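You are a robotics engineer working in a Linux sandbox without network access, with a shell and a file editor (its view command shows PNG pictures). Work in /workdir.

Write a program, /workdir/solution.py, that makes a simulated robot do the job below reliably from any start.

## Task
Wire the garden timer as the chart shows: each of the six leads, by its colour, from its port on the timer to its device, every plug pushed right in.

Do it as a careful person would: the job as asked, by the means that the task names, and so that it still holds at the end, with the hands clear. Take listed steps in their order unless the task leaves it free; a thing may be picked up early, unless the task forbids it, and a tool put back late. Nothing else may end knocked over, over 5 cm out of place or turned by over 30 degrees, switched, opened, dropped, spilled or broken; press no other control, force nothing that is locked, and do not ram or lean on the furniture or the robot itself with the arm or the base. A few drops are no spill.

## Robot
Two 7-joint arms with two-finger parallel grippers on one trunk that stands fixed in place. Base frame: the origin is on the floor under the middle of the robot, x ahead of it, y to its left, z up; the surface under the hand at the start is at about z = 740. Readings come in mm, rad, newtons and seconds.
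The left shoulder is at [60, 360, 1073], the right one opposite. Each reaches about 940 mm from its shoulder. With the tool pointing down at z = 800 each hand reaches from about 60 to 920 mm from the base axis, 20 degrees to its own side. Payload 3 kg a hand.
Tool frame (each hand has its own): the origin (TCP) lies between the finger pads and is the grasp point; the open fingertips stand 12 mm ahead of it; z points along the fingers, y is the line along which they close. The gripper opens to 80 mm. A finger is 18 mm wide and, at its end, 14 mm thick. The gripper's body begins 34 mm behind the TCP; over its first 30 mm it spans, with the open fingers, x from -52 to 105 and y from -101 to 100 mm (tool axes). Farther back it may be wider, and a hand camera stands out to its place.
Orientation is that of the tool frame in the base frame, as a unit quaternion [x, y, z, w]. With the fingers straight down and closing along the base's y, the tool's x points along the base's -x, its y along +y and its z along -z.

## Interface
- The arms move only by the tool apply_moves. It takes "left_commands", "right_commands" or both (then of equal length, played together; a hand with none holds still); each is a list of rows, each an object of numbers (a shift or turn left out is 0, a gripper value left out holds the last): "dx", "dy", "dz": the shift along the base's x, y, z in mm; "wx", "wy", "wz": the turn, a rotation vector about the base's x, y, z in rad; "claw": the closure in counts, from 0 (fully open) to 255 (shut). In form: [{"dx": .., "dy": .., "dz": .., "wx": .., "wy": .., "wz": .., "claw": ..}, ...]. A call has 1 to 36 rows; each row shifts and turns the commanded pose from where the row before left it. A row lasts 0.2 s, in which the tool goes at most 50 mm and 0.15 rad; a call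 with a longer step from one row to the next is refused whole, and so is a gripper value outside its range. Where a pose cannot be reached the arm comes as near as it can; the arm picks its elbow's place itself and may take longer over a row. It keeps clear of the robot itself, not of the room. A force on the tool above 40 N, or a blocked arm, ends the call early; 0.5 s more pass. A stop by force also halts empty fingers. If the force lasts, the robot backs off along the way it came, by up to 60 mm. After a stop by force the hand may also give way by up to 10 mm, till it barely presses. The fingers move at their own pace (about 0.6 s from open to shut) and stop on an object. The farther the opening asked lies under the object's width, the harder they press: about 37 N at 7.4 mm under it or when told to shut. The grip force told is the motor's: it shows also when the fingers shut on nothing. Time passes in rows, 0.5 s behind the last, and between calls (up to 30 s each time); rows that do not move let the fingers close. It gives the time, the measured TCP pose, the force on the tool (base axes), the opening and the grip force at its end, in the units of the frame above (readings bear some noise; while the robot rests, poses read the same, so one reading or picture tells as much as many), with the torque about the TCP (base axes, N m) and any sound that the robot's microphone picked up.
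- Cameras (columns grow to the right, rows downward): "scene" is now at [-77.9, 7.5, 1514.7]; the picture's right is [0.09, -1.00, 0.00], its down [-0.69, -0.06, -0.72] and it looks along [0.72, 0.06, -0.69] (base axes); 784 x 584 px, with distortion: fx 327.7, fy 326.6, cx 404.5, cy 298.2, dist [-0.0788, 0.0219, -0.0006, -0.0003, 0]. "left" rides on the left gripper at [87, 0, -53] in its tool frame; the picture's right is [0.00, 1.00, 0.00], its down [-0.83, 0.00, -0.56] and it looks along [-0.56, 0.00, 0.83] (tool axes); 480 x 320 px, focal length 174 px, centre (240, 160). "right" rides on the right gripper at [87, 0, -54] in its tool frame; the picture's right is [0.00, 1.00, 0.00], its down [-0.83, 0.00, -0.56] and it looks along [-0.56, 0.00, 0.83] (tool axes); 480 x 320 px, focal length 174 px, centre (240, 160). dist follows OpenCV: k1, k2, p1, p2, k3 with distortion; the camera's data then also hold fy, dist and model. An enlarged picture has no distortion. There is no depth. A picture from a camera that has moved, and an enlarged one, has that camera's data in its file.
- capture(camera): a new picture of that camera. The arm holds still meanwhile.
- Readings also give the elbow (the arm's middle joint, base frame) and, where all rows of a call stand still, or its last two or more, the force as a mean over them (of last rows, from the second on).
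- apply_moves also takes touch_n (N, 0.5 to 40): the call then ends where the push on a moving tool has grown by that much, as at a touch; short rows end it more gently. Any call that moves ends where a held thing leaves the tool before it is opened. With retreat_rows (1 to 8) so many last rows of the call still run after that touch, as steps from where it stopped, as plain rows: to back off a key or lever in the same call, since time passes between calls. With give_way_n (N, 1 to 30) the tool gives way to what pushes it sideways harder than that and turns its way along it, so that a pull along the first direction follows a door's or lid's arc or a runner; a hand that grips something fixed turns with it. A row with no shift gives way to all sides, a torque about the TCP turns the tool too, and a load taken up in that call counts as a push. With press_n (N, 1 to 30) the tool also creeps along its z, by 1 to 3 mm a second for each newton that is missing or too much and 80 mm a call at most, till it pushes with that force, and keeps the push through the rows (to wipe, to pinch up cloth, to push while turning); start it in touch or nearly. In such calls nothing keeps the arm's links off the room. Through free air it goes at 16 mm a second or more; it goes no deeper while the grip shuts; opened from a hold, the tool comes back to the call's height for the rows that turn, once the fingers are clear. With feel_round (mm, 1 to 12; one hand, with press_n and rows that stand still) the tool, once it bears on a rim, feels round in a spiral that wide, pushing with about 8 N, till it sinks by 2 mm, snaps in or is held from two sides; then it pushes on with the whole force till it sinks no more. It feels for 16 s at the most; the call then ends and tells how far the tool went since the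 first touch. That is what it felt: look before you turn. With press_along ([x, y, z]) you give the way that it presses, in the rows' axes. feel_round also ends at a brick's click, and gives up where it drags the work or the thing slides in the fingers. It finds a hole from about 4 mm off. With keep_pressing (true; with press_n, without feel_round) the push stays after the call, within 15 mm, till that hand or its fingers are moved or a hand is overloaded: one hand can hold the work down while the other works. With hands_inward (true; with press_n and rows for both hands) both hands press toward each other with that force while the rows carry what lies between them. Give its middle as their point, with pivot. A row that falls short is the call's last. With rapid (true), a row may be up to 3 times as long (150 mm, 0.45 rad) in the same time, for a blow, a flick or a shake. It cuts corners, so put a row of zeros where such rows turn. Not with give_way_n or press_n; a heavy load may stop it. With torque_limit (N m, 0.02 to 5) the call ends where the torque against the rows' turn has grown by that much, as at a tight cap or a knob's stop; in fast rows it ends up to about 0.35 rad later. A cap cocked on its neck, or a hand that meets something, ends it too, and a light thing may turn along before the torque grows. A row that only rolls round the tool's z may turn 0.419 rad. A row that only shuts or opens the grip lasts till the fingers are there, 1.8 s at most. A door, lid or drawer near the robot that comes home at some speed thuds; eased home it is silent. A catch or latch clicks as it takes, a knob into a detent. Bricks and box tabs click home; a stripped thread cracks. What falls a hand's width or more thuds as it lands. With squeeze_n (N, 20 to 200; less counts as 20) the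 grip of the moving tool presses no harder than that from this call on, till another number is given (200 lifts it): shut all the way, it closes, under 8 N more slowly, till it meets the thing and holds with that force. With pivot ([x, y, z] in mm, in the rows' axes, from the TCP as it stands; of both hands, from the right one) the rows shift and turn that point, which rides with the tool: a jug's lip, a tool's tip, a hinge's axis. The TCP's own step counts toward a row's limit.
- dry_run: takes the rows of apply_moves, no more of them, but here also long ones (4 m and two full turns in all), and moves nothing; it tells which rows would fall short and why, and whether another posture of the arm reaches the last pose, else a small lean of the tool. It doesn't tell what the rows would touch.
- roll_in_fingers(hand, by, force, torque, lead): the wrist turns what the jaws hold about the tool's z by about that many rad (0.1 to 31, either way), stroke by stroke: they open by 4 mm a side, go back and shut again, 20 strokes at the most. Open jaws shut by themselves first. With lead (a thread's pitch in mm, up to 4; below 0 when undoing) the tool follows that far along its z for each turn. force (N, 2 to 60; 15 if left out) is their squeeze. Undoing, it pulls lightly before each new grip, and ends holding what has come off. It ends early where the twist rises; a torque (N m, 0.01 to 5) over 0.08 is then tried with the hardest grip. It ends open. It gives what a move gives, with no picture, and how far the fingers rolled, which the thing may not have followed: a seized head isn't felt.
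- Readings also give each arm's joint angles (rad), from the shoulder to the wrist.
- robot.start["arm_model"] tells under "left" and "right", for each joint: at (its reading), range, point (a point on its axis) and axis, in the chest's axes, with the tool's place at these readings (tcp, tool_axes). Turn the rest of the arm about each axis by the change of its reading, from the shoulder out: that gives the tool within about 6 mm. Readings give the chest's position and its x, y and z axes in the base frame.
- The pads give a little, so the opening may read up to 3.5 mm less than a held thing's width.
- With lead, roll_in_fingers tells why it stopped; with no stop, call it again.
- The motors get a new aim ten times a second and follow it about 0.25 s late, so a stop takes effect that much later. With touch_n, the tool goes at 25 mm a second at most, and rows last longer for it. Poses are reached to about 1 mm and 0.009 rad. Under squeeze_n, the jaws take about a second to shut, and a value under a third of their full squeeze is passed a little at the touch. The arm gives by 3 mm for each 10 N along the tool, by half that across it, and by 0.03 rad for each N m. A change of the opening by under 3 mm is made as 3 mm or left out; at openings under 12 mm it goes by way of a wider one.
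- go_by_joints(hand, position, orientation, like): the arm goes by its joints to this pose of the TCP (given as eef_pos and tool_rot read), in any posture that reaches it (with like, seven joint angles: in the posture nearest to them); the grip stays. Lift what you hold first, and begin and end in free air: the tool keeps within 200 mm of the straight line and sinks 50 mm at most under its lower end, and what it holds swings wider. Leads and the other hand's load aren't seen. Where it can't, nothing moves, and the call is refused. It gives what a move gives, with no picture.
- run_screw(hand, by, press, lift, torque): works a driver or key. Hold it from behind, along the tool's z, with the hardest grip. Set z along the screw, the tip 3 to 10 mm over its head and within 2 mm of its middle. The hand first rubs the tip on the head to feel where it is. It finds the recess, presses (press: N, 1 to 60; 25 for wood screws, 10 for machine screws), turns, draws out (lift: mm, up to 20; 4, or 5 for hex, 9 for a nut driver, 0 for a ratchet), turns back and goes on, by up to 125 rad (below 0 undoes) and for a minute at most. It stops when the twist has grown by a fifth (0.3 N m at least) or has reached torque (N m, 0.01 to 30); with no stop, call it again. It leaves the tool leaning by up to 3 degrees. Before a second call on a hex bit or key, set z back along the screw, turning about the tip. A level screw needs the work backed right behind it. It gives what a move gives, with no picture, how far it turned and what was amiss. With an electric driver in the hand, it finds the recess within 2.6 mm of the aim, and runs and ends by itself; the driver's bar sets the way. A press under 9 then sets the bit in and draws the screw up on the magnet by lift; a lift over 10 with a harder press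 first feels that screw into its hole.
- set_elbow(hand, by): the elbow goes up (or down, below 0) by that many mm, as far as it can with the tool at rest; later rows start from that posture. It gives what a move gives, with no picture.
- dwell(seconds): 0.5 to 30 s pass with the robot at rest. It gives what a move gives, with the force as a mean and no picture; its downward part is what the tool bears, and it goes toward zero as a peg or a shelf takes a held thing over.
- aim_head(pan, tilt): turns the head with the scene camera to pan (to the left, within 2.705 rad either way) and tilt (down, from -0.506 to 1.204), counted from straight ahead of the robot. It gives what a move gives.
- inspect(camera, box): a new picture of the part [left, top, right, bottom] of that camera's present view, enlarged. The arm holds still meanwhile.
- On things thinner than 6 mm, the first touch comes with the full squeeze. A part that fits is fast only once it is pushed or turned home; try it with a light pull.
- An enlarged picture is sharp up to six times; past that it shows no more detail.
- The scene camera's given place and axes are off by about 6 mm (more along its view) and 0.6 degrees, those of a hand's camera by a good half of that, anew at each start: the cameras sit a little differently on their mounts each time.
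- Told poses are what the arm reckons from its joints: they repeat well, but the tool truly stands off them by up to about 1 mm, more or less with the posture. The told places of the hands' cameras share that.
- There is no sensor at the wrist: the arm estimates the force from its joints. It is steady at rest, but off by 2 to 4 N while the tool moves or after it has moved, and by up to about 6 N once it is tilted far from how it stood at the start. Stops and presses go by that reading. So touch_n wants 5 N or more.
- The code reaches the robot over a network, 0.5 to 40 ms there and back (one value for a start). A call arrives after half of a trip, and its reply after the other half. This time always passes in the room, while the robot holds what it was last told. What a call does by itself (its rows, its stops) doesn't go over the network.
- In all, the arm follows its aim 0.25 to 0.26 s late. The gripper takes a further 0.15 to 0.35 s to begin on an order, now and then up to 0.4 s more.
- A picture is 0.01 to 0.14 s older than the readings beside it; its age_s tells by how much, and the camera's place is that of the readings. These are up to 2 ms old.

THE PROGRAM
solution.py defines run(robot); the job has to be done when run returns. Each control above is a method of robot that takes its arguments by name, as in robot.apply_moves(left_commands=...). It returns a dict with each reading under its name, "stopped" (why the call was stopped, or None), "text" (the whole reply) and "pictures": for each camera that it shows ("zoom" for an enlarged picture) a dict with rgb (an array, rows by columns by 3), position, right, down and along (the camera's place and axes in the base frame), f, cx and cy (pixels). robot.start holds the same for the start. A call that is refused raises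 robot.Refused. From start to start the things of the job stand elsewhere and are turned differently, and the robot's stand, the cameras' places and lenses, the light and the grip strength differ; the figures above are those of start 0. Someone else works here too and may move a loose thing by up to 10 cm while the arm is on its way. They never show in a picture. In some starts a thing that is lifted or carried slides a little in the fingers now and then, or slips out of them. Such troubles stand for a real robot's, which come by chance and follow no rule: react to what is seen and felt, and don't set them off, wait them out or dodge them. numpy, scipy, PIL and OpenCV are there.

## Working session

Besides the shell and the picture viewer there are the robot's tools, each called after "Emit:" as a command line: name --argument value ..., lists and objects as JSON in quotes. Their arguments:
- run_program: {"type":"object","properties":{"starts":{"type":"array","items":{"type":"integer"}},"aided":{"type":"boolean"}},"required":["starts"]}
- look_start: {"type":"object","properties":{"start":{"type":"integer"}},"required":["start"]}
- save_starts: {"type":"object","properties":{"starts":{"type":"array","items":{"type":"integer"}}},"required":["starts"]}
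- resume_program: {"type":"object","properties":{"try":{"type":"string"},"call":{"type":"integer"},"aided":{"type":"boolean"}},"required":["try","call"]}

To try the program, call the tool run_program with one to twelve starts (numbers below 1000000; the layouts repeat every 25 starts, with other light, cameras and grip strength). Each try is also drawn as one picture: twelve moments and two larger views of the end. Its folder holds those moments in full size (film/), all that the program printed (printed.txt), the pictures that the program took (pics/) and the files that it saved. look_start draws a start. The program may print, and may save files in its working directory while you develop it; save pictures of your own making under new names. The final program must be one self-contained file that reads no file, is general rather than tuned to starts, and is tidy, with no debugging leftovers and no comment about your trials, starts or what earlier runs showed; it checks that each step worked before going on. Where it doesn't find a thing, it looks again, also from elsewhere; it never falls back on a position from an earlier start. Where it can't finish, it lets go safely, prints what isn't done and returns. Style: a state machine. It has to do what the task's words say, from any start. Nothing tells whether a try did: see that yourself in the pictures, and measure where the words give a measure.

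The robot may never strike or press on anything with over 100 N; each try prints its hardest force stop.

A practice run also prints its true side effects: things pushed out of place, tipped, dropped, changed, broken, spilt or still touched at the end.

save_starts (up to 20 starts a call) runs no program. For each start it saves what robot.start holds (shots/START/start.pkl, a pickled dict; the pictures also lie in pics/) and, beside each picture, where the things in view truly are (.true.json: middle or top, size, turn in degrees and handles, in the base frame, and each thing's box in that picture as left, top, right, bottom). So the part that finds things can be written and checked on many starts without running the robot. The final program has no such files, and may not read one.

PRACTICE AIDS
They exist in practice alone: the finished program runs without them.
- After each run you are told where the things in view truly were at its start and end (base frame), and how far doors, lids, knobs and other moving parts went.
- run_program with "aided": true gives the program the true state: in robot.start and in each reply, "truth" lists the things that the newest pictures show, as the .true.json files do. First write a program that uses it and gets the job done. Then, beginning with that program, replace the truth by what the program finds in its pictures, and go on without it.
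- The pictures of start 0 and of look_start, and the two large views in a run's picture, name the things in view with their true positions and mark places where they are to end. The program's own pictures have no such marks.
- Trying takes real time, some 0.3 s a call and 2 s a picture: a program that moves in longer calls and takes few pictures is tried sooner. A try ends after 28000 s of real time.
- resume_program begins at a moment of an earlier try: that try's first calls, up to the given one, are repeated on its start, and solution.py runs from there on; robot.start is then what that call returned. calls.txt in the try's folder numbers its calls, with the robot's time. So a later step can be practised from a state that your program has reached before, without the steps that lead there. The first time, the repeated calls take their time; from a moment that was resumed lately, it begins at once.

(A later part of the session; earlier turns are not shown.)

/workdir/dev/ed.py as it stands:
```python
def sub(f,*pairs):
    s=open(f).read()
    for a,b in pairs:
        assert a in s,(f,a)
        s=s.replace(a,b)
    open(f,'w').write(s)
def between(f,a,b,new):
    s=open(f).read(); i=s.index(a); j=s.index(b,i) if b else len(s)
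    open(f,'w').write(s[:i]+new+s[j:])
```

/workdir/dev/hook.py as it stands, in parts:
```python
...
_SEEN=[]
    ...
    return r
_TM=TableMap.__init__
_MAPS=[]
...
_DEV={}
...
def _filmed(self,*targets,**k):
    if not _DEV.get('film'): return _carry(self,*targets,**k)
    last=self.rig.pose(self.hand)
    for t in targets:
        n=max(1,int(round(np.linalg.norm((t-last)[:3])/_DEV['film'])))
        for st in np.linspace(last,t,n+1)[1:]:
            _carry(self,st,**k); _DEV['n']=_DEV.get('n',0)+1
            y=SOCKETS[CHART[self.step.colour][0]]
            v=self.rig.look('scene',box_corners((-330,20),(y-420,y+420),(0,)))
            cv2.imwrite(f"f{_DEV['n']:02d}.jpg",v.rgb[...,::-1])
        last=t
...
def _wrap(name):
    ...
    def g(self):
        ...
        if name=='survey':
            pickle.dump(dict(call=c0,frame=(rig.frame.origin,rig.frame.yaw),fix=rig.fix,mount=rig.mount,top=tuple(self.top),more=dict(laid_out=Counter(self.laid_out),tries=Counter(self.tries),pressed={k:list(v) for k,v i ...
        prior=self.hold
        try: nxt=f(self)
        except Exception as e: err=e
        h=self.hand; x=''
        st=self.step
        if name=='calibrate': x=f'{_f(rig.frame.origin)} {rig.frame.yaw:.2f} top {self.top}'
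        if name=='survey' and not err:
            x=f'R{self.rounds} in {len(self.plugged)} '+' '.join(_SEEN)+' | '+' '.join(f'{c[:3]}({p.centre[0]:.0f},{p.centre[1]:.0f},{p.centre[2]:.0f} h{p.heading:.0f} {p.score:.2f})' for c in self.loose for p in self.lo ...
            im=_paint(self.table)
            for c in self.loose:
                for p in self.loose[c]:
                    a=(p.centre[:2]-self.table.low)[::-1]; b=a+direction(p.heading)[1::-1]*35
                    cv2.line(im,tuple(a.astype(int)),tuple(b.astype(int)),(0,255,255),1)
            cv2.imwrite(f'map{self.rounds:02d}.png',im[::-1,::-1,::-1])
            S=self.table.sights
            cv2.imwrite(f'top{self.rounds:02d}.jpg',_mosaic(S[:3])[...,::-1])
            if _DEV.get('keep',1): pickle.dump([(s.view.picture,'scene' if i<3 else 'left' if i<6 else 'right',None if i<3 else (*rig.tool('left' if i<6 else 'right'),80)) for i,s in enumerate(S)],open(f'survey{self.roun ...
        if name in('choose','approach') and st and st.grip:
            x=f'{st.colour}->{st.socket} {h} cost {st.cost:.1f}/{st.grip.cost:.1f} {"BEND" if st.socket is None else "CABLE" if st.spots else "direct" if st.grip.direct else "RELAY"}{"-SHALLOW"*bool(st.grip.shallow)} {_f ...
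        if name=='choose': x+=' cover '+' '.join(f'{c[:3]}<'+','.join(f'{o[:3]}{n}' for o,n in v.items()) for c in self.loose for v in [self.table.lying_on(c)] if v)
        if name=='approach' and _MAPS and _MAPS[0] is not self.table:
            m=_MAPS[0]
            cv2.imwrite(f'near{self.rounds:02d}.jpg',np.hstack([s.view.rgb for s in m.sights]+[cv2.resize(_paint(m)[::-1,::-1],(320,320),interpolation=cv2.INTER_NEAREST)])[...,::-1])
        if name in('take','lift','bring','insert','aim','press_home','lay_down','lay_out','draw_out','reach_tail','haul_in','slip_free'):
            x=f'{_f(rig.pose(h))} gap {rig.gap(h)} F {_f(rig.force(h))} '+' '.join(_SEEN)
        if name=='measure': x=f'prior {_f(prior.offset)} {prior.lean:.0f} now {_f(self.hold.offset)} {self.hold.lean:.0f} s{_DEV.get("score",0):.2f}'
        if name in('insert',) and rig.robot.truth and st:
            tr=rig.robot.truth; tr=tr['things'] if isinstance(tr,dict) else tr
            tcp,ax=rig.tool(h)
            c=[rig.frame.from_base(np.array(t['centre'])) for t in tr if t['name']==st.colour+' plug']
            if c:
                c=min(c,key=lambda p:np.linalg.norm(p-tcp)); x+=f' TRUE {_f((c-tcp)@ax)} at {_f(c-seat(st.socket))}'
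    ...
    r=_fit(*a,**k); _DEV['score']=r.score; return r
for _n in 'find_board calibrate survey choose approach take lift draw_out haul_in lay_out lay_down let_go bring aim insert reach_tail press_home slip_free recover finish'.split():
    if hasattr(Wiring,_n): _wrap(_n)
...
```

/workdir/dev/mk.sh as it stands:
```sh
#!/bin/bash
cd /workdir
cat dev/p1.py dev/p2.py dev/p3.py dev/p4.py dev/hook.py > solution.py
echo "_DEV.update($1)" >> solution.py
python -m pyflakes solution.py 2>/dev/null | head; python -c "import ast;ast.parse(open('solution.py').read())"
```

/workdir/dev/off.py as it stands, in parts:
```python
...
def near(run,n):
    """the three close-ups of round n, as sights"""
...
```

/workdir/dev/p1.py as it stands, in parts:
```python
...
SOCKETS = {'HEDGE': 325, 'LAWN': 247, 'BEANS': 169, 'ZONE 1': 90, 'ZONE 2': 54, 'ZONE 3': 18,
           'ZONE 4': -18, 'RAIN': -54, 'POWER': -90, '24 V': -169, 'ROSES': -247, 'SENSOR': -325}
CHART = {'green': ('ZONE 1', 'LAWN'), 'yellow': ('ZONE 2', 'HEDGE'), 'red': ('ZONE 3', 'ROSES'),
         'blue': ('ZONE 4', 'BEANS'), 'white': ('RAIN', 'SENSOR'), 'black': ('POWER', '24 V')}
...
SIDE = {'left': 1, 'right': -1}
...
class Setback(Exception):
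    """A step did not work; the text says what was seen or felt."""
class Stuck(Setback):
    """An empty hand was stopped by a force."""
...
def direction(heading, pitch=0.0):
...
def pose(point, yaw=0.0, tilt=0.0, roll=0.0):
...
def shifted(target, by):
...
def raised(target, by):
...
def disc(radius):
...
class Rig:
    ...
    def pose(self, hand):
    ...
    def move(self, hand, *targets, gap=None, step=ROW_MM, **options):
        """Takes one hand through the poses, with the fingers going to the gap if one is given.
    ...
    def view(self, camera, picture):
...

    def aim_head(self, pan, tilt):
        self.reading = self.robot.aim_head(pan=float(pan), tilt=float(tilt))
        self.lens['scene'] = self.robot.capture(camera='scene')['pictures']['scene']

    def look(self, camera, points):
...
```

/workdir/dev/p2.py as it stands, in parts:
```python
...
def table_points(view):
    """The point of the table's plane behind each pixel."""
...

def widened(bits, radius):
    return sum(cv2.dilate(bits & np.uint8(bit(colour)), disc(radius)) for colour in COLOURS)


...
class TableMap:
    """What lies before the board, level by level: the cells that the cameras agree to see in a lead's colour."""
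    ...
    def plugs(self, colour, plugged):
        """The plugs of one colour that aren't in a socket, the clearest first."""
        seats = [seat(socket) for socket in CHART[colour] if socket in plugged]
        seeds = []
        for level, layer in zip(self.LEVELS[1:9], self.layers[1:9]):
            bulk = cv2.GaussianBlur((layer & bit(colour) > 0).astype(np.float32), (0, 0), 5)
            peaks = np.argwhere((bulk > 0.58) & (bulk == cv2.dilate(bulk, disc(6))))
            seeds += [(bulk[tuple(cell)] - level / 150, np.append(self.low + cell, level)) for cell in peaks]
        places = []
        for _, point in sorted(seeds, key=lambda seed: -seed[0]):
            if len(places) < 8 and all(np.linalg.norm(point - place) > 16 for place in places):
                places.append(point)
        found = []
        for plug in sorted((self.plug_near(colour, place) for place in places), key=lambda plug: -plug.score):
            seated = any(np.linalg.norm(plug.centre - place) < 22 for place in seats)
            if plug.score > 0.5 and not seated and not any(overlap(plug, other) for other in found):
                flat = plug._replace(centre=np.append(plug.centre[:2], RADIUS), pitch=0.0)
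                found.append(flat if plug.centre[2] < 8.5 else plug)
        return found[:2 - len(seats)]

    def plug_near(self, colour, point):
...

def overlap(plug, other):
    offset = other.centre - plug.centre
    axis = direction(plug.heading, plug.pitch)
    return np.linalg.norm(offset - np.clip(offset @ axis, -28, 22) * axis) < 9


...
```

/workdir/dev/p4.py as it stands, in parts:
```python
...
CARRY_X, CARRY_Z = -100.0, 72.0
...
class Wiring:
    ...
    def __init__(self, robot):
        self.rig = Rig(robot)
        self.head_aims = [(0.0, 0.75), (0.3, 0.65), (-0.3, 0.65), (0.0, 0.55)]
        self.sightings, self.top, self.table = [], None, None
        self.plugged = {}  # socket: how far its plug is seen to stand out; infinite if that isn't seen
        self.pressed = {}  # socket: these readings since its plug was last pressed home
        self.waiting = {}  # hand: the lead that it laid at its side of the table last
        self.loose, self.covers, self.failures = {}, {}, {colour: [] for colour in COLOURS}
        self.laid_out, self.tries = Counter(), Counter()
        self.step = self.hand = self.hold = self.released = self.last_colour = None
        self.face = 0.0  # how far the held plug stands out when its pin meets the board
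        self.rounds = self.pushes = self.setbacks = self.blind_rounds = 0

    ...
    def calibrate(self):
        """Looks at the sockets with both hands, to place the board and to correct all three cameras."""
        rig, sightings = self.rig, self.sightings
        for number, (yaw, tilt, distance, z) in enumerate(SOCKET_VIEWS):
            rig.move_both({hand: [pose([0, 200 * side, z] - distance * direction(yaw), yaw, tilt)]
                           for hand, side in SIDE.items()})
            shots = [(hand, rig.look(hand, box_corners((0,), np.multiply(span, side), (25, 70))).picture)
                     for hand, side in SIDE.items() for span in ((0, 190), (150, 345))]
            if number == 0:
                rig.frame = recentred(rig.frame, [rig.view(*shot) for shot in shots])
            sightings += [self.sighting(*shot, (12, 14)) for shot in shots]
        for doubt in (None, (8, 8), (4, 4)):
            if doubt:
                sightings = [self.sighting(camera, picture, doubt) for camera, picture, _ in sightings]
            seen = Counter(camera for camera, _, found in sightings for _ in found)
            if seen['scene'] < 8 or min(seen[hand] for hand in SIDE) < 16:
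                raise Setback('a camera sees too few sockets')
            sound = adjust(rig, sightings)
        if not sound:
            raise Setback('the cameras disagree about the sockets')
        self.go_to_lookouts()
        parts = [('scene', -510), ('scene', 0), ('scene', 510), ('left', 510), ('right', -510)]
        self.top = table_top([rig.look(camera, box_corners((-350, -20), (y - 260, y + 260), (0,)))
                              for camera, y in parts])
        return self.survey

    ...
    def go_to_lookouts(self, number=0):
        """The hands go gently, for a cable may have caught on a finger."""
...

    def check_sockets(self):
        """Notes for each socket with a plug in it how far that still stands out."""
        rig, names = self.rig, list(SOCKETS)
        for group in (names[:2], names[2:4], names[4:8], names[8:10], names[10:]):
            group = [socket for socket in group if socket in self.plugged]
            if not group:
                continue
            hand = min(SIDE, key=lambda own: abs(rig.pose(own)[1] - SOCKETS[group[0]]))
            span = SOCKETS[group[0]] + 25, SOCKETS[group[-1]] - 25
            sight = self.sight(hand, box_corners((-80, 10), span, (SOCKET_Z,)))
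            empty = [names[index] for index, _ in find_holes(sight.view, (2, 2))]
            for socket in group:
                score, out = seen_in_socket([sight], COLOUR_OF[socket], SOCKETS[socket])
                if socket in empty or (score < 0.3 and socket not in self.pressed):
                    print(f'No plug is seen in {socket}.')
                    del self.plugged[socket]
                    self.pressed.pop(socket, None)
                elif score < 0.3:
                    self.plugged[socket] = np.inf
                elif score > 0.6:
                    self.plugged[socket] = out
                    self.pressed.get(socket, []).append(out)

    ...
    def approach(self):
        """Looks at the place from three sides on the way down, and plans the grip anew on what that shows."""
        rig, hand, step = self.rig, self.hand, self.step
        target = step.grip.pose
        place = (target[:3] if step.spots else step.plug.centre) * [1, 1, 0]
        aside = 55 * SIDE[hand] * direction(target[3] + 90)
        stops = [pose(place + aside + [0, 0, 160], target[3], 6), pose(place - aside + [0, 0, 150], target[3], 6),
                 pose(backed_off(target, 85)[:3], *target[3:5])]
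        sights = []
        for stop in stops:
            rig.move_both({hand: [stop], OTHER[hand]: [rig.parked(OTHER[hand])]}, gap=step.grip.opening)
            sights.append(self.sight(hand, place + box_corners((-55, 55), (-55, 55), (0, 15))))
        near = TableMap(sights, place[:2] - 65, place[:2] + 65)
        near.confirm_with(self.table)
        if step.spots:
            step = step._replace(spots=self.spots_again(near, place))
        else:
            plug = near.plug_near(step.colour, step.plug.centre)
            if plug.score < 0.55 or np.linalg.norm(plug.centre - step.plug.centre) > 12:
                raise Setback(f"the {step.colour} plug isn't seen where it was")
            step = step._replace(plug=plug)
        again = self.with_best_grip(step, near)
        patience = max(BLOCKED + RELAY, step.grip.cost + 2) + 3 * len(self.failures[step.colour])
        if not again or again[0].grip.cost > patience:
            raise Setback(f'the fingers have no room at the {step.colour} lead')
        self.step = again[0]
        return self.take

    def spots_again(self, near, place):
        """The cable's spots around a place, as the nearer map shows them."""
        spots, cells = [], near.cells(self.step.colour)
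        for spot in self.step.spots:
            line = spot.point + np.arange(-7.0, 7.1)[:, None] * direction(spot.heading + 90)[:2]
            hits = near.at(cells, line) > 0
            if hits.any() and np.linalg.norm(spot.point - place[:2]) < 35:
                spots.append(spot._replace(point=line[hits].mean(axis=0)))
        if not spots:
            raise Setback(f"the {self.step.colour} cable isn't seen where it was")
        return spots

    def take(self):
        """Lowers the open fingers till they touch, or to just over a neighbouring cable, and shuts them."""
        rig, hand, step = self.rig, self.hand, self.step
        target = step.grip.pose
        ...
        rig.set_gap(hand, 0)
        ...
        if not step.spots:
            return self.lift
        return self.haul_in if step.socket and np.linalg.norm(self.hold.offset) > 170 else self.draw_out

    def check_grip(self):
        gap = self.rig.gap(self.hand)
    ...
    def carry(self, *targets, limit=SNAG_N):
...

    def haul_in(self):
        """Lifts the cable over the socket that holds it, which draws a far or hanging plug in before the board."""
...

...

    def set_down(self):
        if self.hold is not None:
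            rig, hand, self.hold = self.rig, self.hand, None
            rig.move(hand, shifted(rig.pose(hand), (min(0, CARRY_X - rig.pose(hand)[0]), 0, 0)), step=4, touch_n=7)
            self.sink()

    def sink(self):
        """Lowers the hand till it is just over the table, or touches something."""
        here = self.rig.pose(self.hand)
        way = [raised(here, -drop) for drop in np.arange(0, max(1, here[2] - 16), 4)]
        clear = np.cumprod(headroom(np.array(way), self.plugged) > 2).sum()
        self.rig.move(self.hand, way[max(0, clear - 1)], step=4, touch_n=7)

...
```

```bash
cd /workdir/dev; python - <<'P'
from ed import *
sub('p1.py',("""    def aim_head(self, pan, tilt):
        self.reading = self.robot.aim_head(pan=float(pan), tilt=float(tilt))
        self.lens['scene'] = self.robot.capture(camera='scene')['pictures']['scene']
""","""    def whole_view(self, camera):
        return self.view(camera, self.robot.capture(camera=camera)['pictures'][camera])

    def aim_head(self, pan, tilt):
        self.reading = self.robot.aim_head(pan=float(pan), tilt=float(tilt))
        self.lens['scene'] = self.whole_view('scene').picture
"""))
sub('p2.py',("def widened(bits, radius):",'''def new_at_fingers(view, empty):
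    """Where a hand's camera sees something as thick as a near cable that it didn't see from the same place
    with empty fingers. Only the part of the picture counts that has no leads in the background."""
    now, before = (cv2.GaussianBlur(seen.rgb.astype(np.float32), (0, 0), 0.8) for seen in (view, empty))
    change = np.maximum(now - 1.15 * cv2.dilate(before, disc(2)), 0.8 * cv2.erode(before, disc(2)) - now).max(axis=2)
    return cv2.morphologyEx(np.uint8((change > 12) & (table_points(view)[..., 0] > 70)), cv2.MORPH_OPEN, disc(2))


def widened(bits, radius):'''),
("""for place in places), key=lambda plug: -plug.score):""","""for place in places), key=unlikeliness):"""),
("def overlap(plug, other):",'''def unlikeliness(plug):
    """Of two plugs that fit the pictures alike, the lower is the likelier."""
    return plug.centre[2] / 250 - plug.score


def overlap(plug, other):'''))
sub('p4.py',
("""        self.sightings, self.top, self.table = [], None, None
""","""        self.sightings, self.top, self.table = [], None, None
        self.empty_views = {}  # hand: what it sees from its lookout with nothing on its fingers
"""),
("""        self.go_to_lookouts()
        self.check_sockets()
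""","""        self.go_to_lookouts()
        self.check_fingers()
        self.check_sockets()
"""),
("    def check_sockets(self):",'''    def check_fingers(self):
        """Sees that nothing hangs on the hand that has just let go."""
        if not self.released:
            self.empty_views = {hand: self.rig.whole_view(hand) for hand in SIDE}
        elif new_at_fingers(self.rig.whole_view(self.hand), self.empty_views[self.hand]).sum() > 70:
            raise Stuck(f'a cable hangs on the {self.hand} hand')

    def check_sockets(self):'''),
("""            plug = near.plug_near(step.colour, step.plug.centre)
            if plug.score < 0.55 or np.linalg.norm(plug.centre - step.plug.centre) > 12:
                raise Setback(f"the {step.colour} plug isn't seen where it was")
            step = step._replace(plug=plug)
""","""            step = step._replace(plug=self.plug_again(near))
"""),
("    def spots_again(self, near, place):",'''    def plug_again(self, near):
        """The plug as the nearer map shows it; the farther from where it was, the clearer it has to be."""
        colour, centre = self.step.colour, self.step.plug.centre
        plugs = [near.plug_near(colour, centre), *near.plugs(colour, self.plugged)]
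        merits = [plug.score - max(0, np.linalg.norm(plug.centre - centre) - 8) / 60 for plug in plugs]
        if max(merits) < 0.55:
            raise Setback(f"the {colour} plug isn't seen where it was")
        return plugs[np.argmax(merits)]

    def spots_again(self, near, place):'''),
("""            return self.lift
        return self.haul_in""","""            return self.lift
        if step.socket is None and any(self.covers[step.colour][other] > 1 for other in self.loose):
            return self.unthread
        return self.haul_in"""),
("    def haul_in(self):",'''    def unthread(self):
        """Lifts a lead that runs through the loops of loose ones straight up, till these slide off it."""
        here = self.rig.pose(self.hand)
        self.carry(raised(here, 10), raised(shifted(here, 60 * direction(here[3] - self.hold.turn)), 440))
        return self.lay_out

    def haul_in(self):'''),
)
between('p4.py','    def set_down(self):','    def sink(self):','''    def set_down(self):
        """Takes what the hand holds clear of the board, back a little to give it slack, and down."""
        if self.hold is not None:
            here, self.hold = self.rig.pose(self.hand), None
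            back = self.step.grip.pose[:2] - here[:2]
            back *= min(1, here[2] / max(np.linalg.norm(back), 1))
            way = np.array([here, shifted(here, (*back, min(0, CARRY_Z - here[2])))])
            way[:, 0] = np.minimum(way[:, 0], CARRY_X)
            self.rig.move(self.hand, *way, step=4, touch_n=7)
            self.sink()

''')
sub('hook.py',("draw_out haul_in lay_out","draw_out unthread haul_in lay_out"),("'draw_out','reach_tail'","'draw_out','unthread','reach_tail'"),
("_TM=TableMap.__init__",'''_naf=new_at_fingers
def new_at_fingers(v,e):
    r=_naf(v,e); w=_DEV['w']
    if r.sum(): _SEEN.append(f'HANG{r.sum()}')
    cv2.imwrite(f'fing{w.rounds:02d}.png',np.hstack([v.rgb,e.rgb])[...,::-1])
    return r
_TM=TableMap.__init__'''),
("        if name=='survey' and not err:","        if name=='survey' and err: x=' '.join(_SEEN)\n        if name=='survey' and not err:"),
("y=SOCKETS[CHART[self.step.colour][0]]\n","y=self.rig.pose(self.hand)[1]*0.8\n"),("(y-420,y+420)","(y-300,y+300)"))
P
./mk.sh "stop=2,film=60"
```

```text
(no output)
```

Emit:
run_program --starts '[21,126,1]' --aided true

```text
start 21: the program ran to its end; ended at 140 s after 109 calls; force stops 0; side effects: none; picture: runs/043_start21/film.png
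truly, at the start (base frame, mm): green lead middle [616.0, -325.0, 745.0]; green plug middle [650.0, -160.0, 746.0], turned -16.0 degrees; green plug middle [650.0, -232.0, 746.0], turned 1.0 degrees; yellow lead middle [544.0, 85.0, 742.0]; yellow plug middle [558.0, -83.0, 746.0], turned -171.0 degrees; yellow plug middle [579.0, -13.0, 746.0], turned -171.0 degrees; red lead middle [673.0, 157.0, 743.0]; red plug middle [728.0, 0.0, 746.0], turned -157.0 degrees; red plug middle [736.0, 73.0, 746.0], turned 16.0 degrees; blue lead middle [583.0, -351.0, 745.0]; blue plug middle [550.0, -194.0, 746.0], turned -7.0 degrees; blue plug middle [593.0, -241.0, 746.0], turned 1.0 degrees; white lead middle [701.0, 114.0, 743.0]; white plug middle [636.0, -42.0, 746.0], turned -15.0 degrees; white plug middle [686.0, 14.0, 746.0], turned -28.0 degrees; black lead middle [651.0, -334.0, 744.0]
truly, at the end (base frame, mm): green lead middle [555.0, -462.0, 743.0]; green plug middle [622.0, -308.0, 746.0], turned -18.0 degrees; green plug middle [612.0, -378.0, 746.0], turned -25.0 degrees; yellow lead middle [544.0, 85.0, 742.0]; yellow plug middle [558.0, -83.0, 746.0], turned -171.0 degrees; yellow plug middle [579.0, -13.0, 746.0], turned -171.0 degrees; red lead middle [673.0, 157.0, 743.0]; red plug middle [728.0, 0.0, 746.0], turned -157.0 degrees; red plug middle [736.0, 73.0, 746.0], turned 16.0 degrees; blue lead middle [553.0, -587.0, 743.0]; blue plug middle [699.0, -576.0, 746.0], turned 61.0 degrees; blue plug middle [648.0, -633.0, 746.0], turned 80.0 degrees; white lead middle [701.0, 114.0, 743.0]; white plug middle [636.0, -42.0, 746.0], turned -15.0 degrees; white plug middle [686.0, 14.0, 746.0], turned -28.0 degrees; black lead middle [609.0, -374.0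, 747.0]
Not done: yellow to HEDGE, green to LAWN, blue to BEANS, green to ZONE 1, yellow to ZONE 2, red to ZONE 3, blue to ZONE 4, white to RAIN, black to POWER, black to 24 V, red to ROSES, white to SENSOR
rounds 2 troubles 0 t 139.3

start 126: the program ran to its end; ended at 135 s after 109 calls; force stops 0; side effects: none; picture: runs/043_start126/film.png
truly, at the start (base frame, mm): green lead middle [622.0, -255.0, 745.0]; green plug middle [606.0, -91.0, 746.0], turned 21.0 degrees; green plug middle [646.0, -153.0, 746.0], turned -175.0 degrees; yellow lead middle [623.0, 128.0, 745.0]; yellow plug middle [570.0, -33.0, 746.0], turned 166.0 degrees; yellow plug middle [616.0, 27.0, 746.0], turned 170.0 degrees; red lead middle [659.0, 115.0, 744.0]; red plug middle [720.0, -40.0, 746.0], turned -156.0 degrees; red plug middle [721.0, 29.0, 746.0], turned -159.0 degrees; blue lead middle [588.0, -344.0, 744.0]; blue plug middle [582.0, -178.0, 746.0], turned -9.0 degrees; blue plug middle [618.0, -241.0, 746.0], turned -3.0 degrees; white lead middle [660.0, 109.0, 744.0]; white plug middle [643.0, -58.0, 746.0], turned 6.0 degrees; white plug middle [676.0, 8.0, 746.0], turned -6.0 degrees; black lead middle [637.0, -341.0, 742.0]
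truly, at the end (base frame, mm): green lead middle [622.0, -255.0, 745.0]; green plug middle [606.0, -91.0, 746.0], turned 21.0 degrees; green plug middle [646.0, -153.0, 746.0], turned -175.0 degrees; yellow lead middle [545.0, 409.0, 751.0]; yellow plug middle [682.0, 380.0, 746.0], turned 103.0 degrees; yellow plug middle [661.0, 433.0, 746.0], turned -98.0 degrees; red lead middle [662.0, 120.0, 744.0]; red plug middle [719.0, -38.0, 746.0], turned -156.0 degrees; red plug middle [720.0, 36.0, 746.0], turned -156.0 degrees; blue lead middle [588.0, -344.0, 744.0]; blue plug middle [582.0, -178.0, 746.0], turned -9.0 degrees; blue plug middle [618.0, -241.0, 746.0], turned -3.0 degrees; white lead middle [669.0, 113.0, 744.0]; white plug middle [656.0, -52.0, 746.0], turned -6.0 degrees; white plug middle [684.0, 11.0, 746.0], turned 5.0 degrees; black lead middle [637.0, -341.0, 742.0]
Not done: yellow to HEDGE, green to LAWN, blue to BEANS, green to ZONE 1, yellow to ZONE 2, red to ZONE 3, blue to ZONE 4, white to RAIN, black to POWER, black to 24 V, red to ROSES, white to SENSOR
rounds 2 troubles 0 t 134.2

start 1: the program ran to its end; ended at 139 s after 109 calls; force stops 0; side effects: none; picture: runs/043_start1/film.png
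truly, at the start (base frame, mm): green lead middle [622.0, -255.0, 745.0]; green plug middle [606.0, -91.0, 746.0], turned 21.0 degrees; green plug middle [646.0, -153.0, 746.0], turned -175.0 degrees; yellow lead middle [623.0, 128.0, 745.0]; yellow plug middle [570.0, -33.0, 746.0], turned 166.0 degrees; yellow plug middle [616.0, 27.0, 746.0], turned 170.0 degrees; red lead middle [659.0, 115.0, 744.0]; red plug middle [720.0, -40.0, 746.0], turned -156.0 degrees; red plug middle [721.0, 29.0, 746.0], turned -159.0 degrees; blue lead middle [588.0, -344.0, 744.0]; blue plug middle [582.0, -178.0, 746.0], turned -9.0 degrees; blue plug middle [618.0, -241.0, 746.0], turned -3.0 degrees; white lead middle [660.0, 109.0, 744.0]; white plug middle [643.0, -58.0, 746.0], turned 6.0 degrees; white plug middle [676.0, 8.0, 746.0], turned -6.0 degrees; black lead middle [637.0, -341.0, 742.0]
truly, at the end (base frame, mm): green lead middle [622.0, -255.0, 745.0]; green plug middle [606.0, -91.0, 746.0], turned 21.0 degrees; green plug middle [646.0, -153.0, 746.0], turned -175.0 degrees; yellow lead middle [555.0, 391.0, 747.0]; yellow plug middle [695.0, 376.0, 746.0], turned 121.0 degrees; yellow plug middle [660.0, 437.0, 746.0], turned 91.0 degrees; red lead middle [656.0, 120.0, 744.0]; red plug middle [719.0, -38.0, 746.0], turned 170.0 degrees; red plug middle [719.0, 42.0, 746.0], turned -160.0 degrees; blue lead middle [588.0, -344.0, 744.0]; blue plug middle [582.0, -178.0, 746.0], turned -9.0 degrees; blue plug middle [618.0, -241.0, 746.0], turned -3.0 degrees; white lead middle [654.0, 112.0, 744.0]; white plug middle [645.0, -50.0, 746.0], turned -10.0 degrees; white plug middle [677.0, 10.0, 747.0], turned -12.0 degrees; black lead middle [637.0, -341.0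, 742.0]
Not done: yellow to HEDGE, green to LAWN, blue to BEANS, green to ZONE 1, yellow to ZONE 2, red to ZONE 3, blue to ZONE 4, white to RAIN, black to POWER, black to 24 V, red to ROSES, white to SENSOR
rounds 2 troubles 0 t 138.0
```

```bash
cd /workdir/dev && ls && wc -l p1.py p2.py p3.py p4.py hook.py && cat mk.sh final.sh brief.sh && ls ../runs | tail -20
```

```text
ba.py
ba0.pkl
base.py
brief.sh
e1.py
e2.py
e3.py
e4.py
e5.py
ed.py
exp_tail.py
film.py
final.sh
hook.py
hook_old.py
m1.py
mk.sh
ms.py
ms2.py
off.py
old1
old2
old3
old4
old5
old6
old7
old8
p1.py
p2.py
p3.py
p4.py
probe.py
show.py
t1.py
t10.py
t11.py
t12.py
t13.py
t14.py
t15.py
t16.py
t17.py
t18.py
t19.py
t2.py
t3.py
t4.py
t5.py
t6.py
t7.py
t8.py
t9.py
td.py
tops.py
util.py
v
x1.py
  393 p1.py
  409 p2.py
  225 p3.py
  680 p4.py
  168 hook.py
 1875 total
#!/bin/bash
cd /workdir
cat dev/p1.py dev/p2.py dev/p3.py dev/p4.py dev/hook.py > solution.py
echo "_DEV.update($1)" >> solution.py
python -m pyflakes solution.py 2>/dev/null | head; python -c "import ast;ast.parse(open('solution.py').read())"
#!/bin/bash
cd /workdir; cat dev/p1.py dev/p2.py dev/p3.py dev/p4.py > solution.py
awk 'length>120{print "long: "FNR}' solution.py
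python - <<'Q'
import ast,re
s=open('solution.py').read(); t=ast.parse(s)
names=[n.name for n in ast.walk(t) if isinstance(n,(ast.FunctionDef,ast.ClassDef))]+[x.id for n in t.body if isinstance(n,ast.Assign) for tg in n.targets for x in ast.walk(tg) if isinstance(x,ast.Name)]
print('unused',[n for n in set(names) if len(re.findall(r'\b'+n+r'\b',s))<2], 'lines',s.count('\n'))
exec(s,{})
Q
md5sum solution.py
#!/bin/bash
# compact log: one line per round
python3 - "$@" <<'P'
import sys,re
for d in sys.argv[1:]:
    print('==',d); line=''; last={}
    for l in open(f'/workdir/runs/{d}/log.txt'):
        m=re.match(r'#(\d+) t(\d+) \d+s (\w+) (.*)',l)
        if not m: continue
        c,t,n,x=m.groups(); err=x.split('!!!')[1] if '!!!' in x else ''
        if n=='survey':
            print(line); line=f'#{c} '+' '.join(x.split()[:3])
            odd=[]
            for s in x.split('|')[0].split()[3:]:
                if ':' in s and '/' in s:
                    k,v=s.split(':'); sc,o=map(float,v.split('/'))
                    if sc<.6 or k not in last or abs(o-last[k])>0.7: odd.append(k+':'+(f'{sc}/' if sc<.9 else '')+str(o)); last[k]=o
            line+=' '+' '.join(odd)
        elif n=='choose':
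            q=re.sub(r' (plug|cover) .*','',x.split('!!!')[0]); q=re.sub(r'(\.\d)(?=[,\]])','',q).replace('cost ','').replace(', ',','); line+=' '+q.strip()
        elif n=='approach' and not err: line+=' ~'+x.split('cost ')[1].split()[0].split('/')[1]+x.split('cost ')[1].split()[1][0]
        elif n=='press_home': line+=' H'+''.join(re.findall(r'\([-\d.,]+\)',x)[-1:])
        elif n=='insert': line+=' P'+''.join(re.findall(r'\([-\d.,]+\)',x)[-1:])+(re.search(r':(\S+)',x).group(1) if re.search(r':(\S+)',x) else '')
        elif n in('lay_out','lay_down','haul_in','reach_tail','slip_free'): line+=' '+n
        if err: line+=f' !{n}:{err.strip()[:60]}'
    print(line)
P
040_start133
040_start134
040_start135
040_start136
041_start135
042_start12
042_start13
042_start14
042_start15
042_start16
042_start17
042_start18
042_start19
042_start20
042_start21
042_start22
042_start23
043_start1
043_start126
043_start21
```

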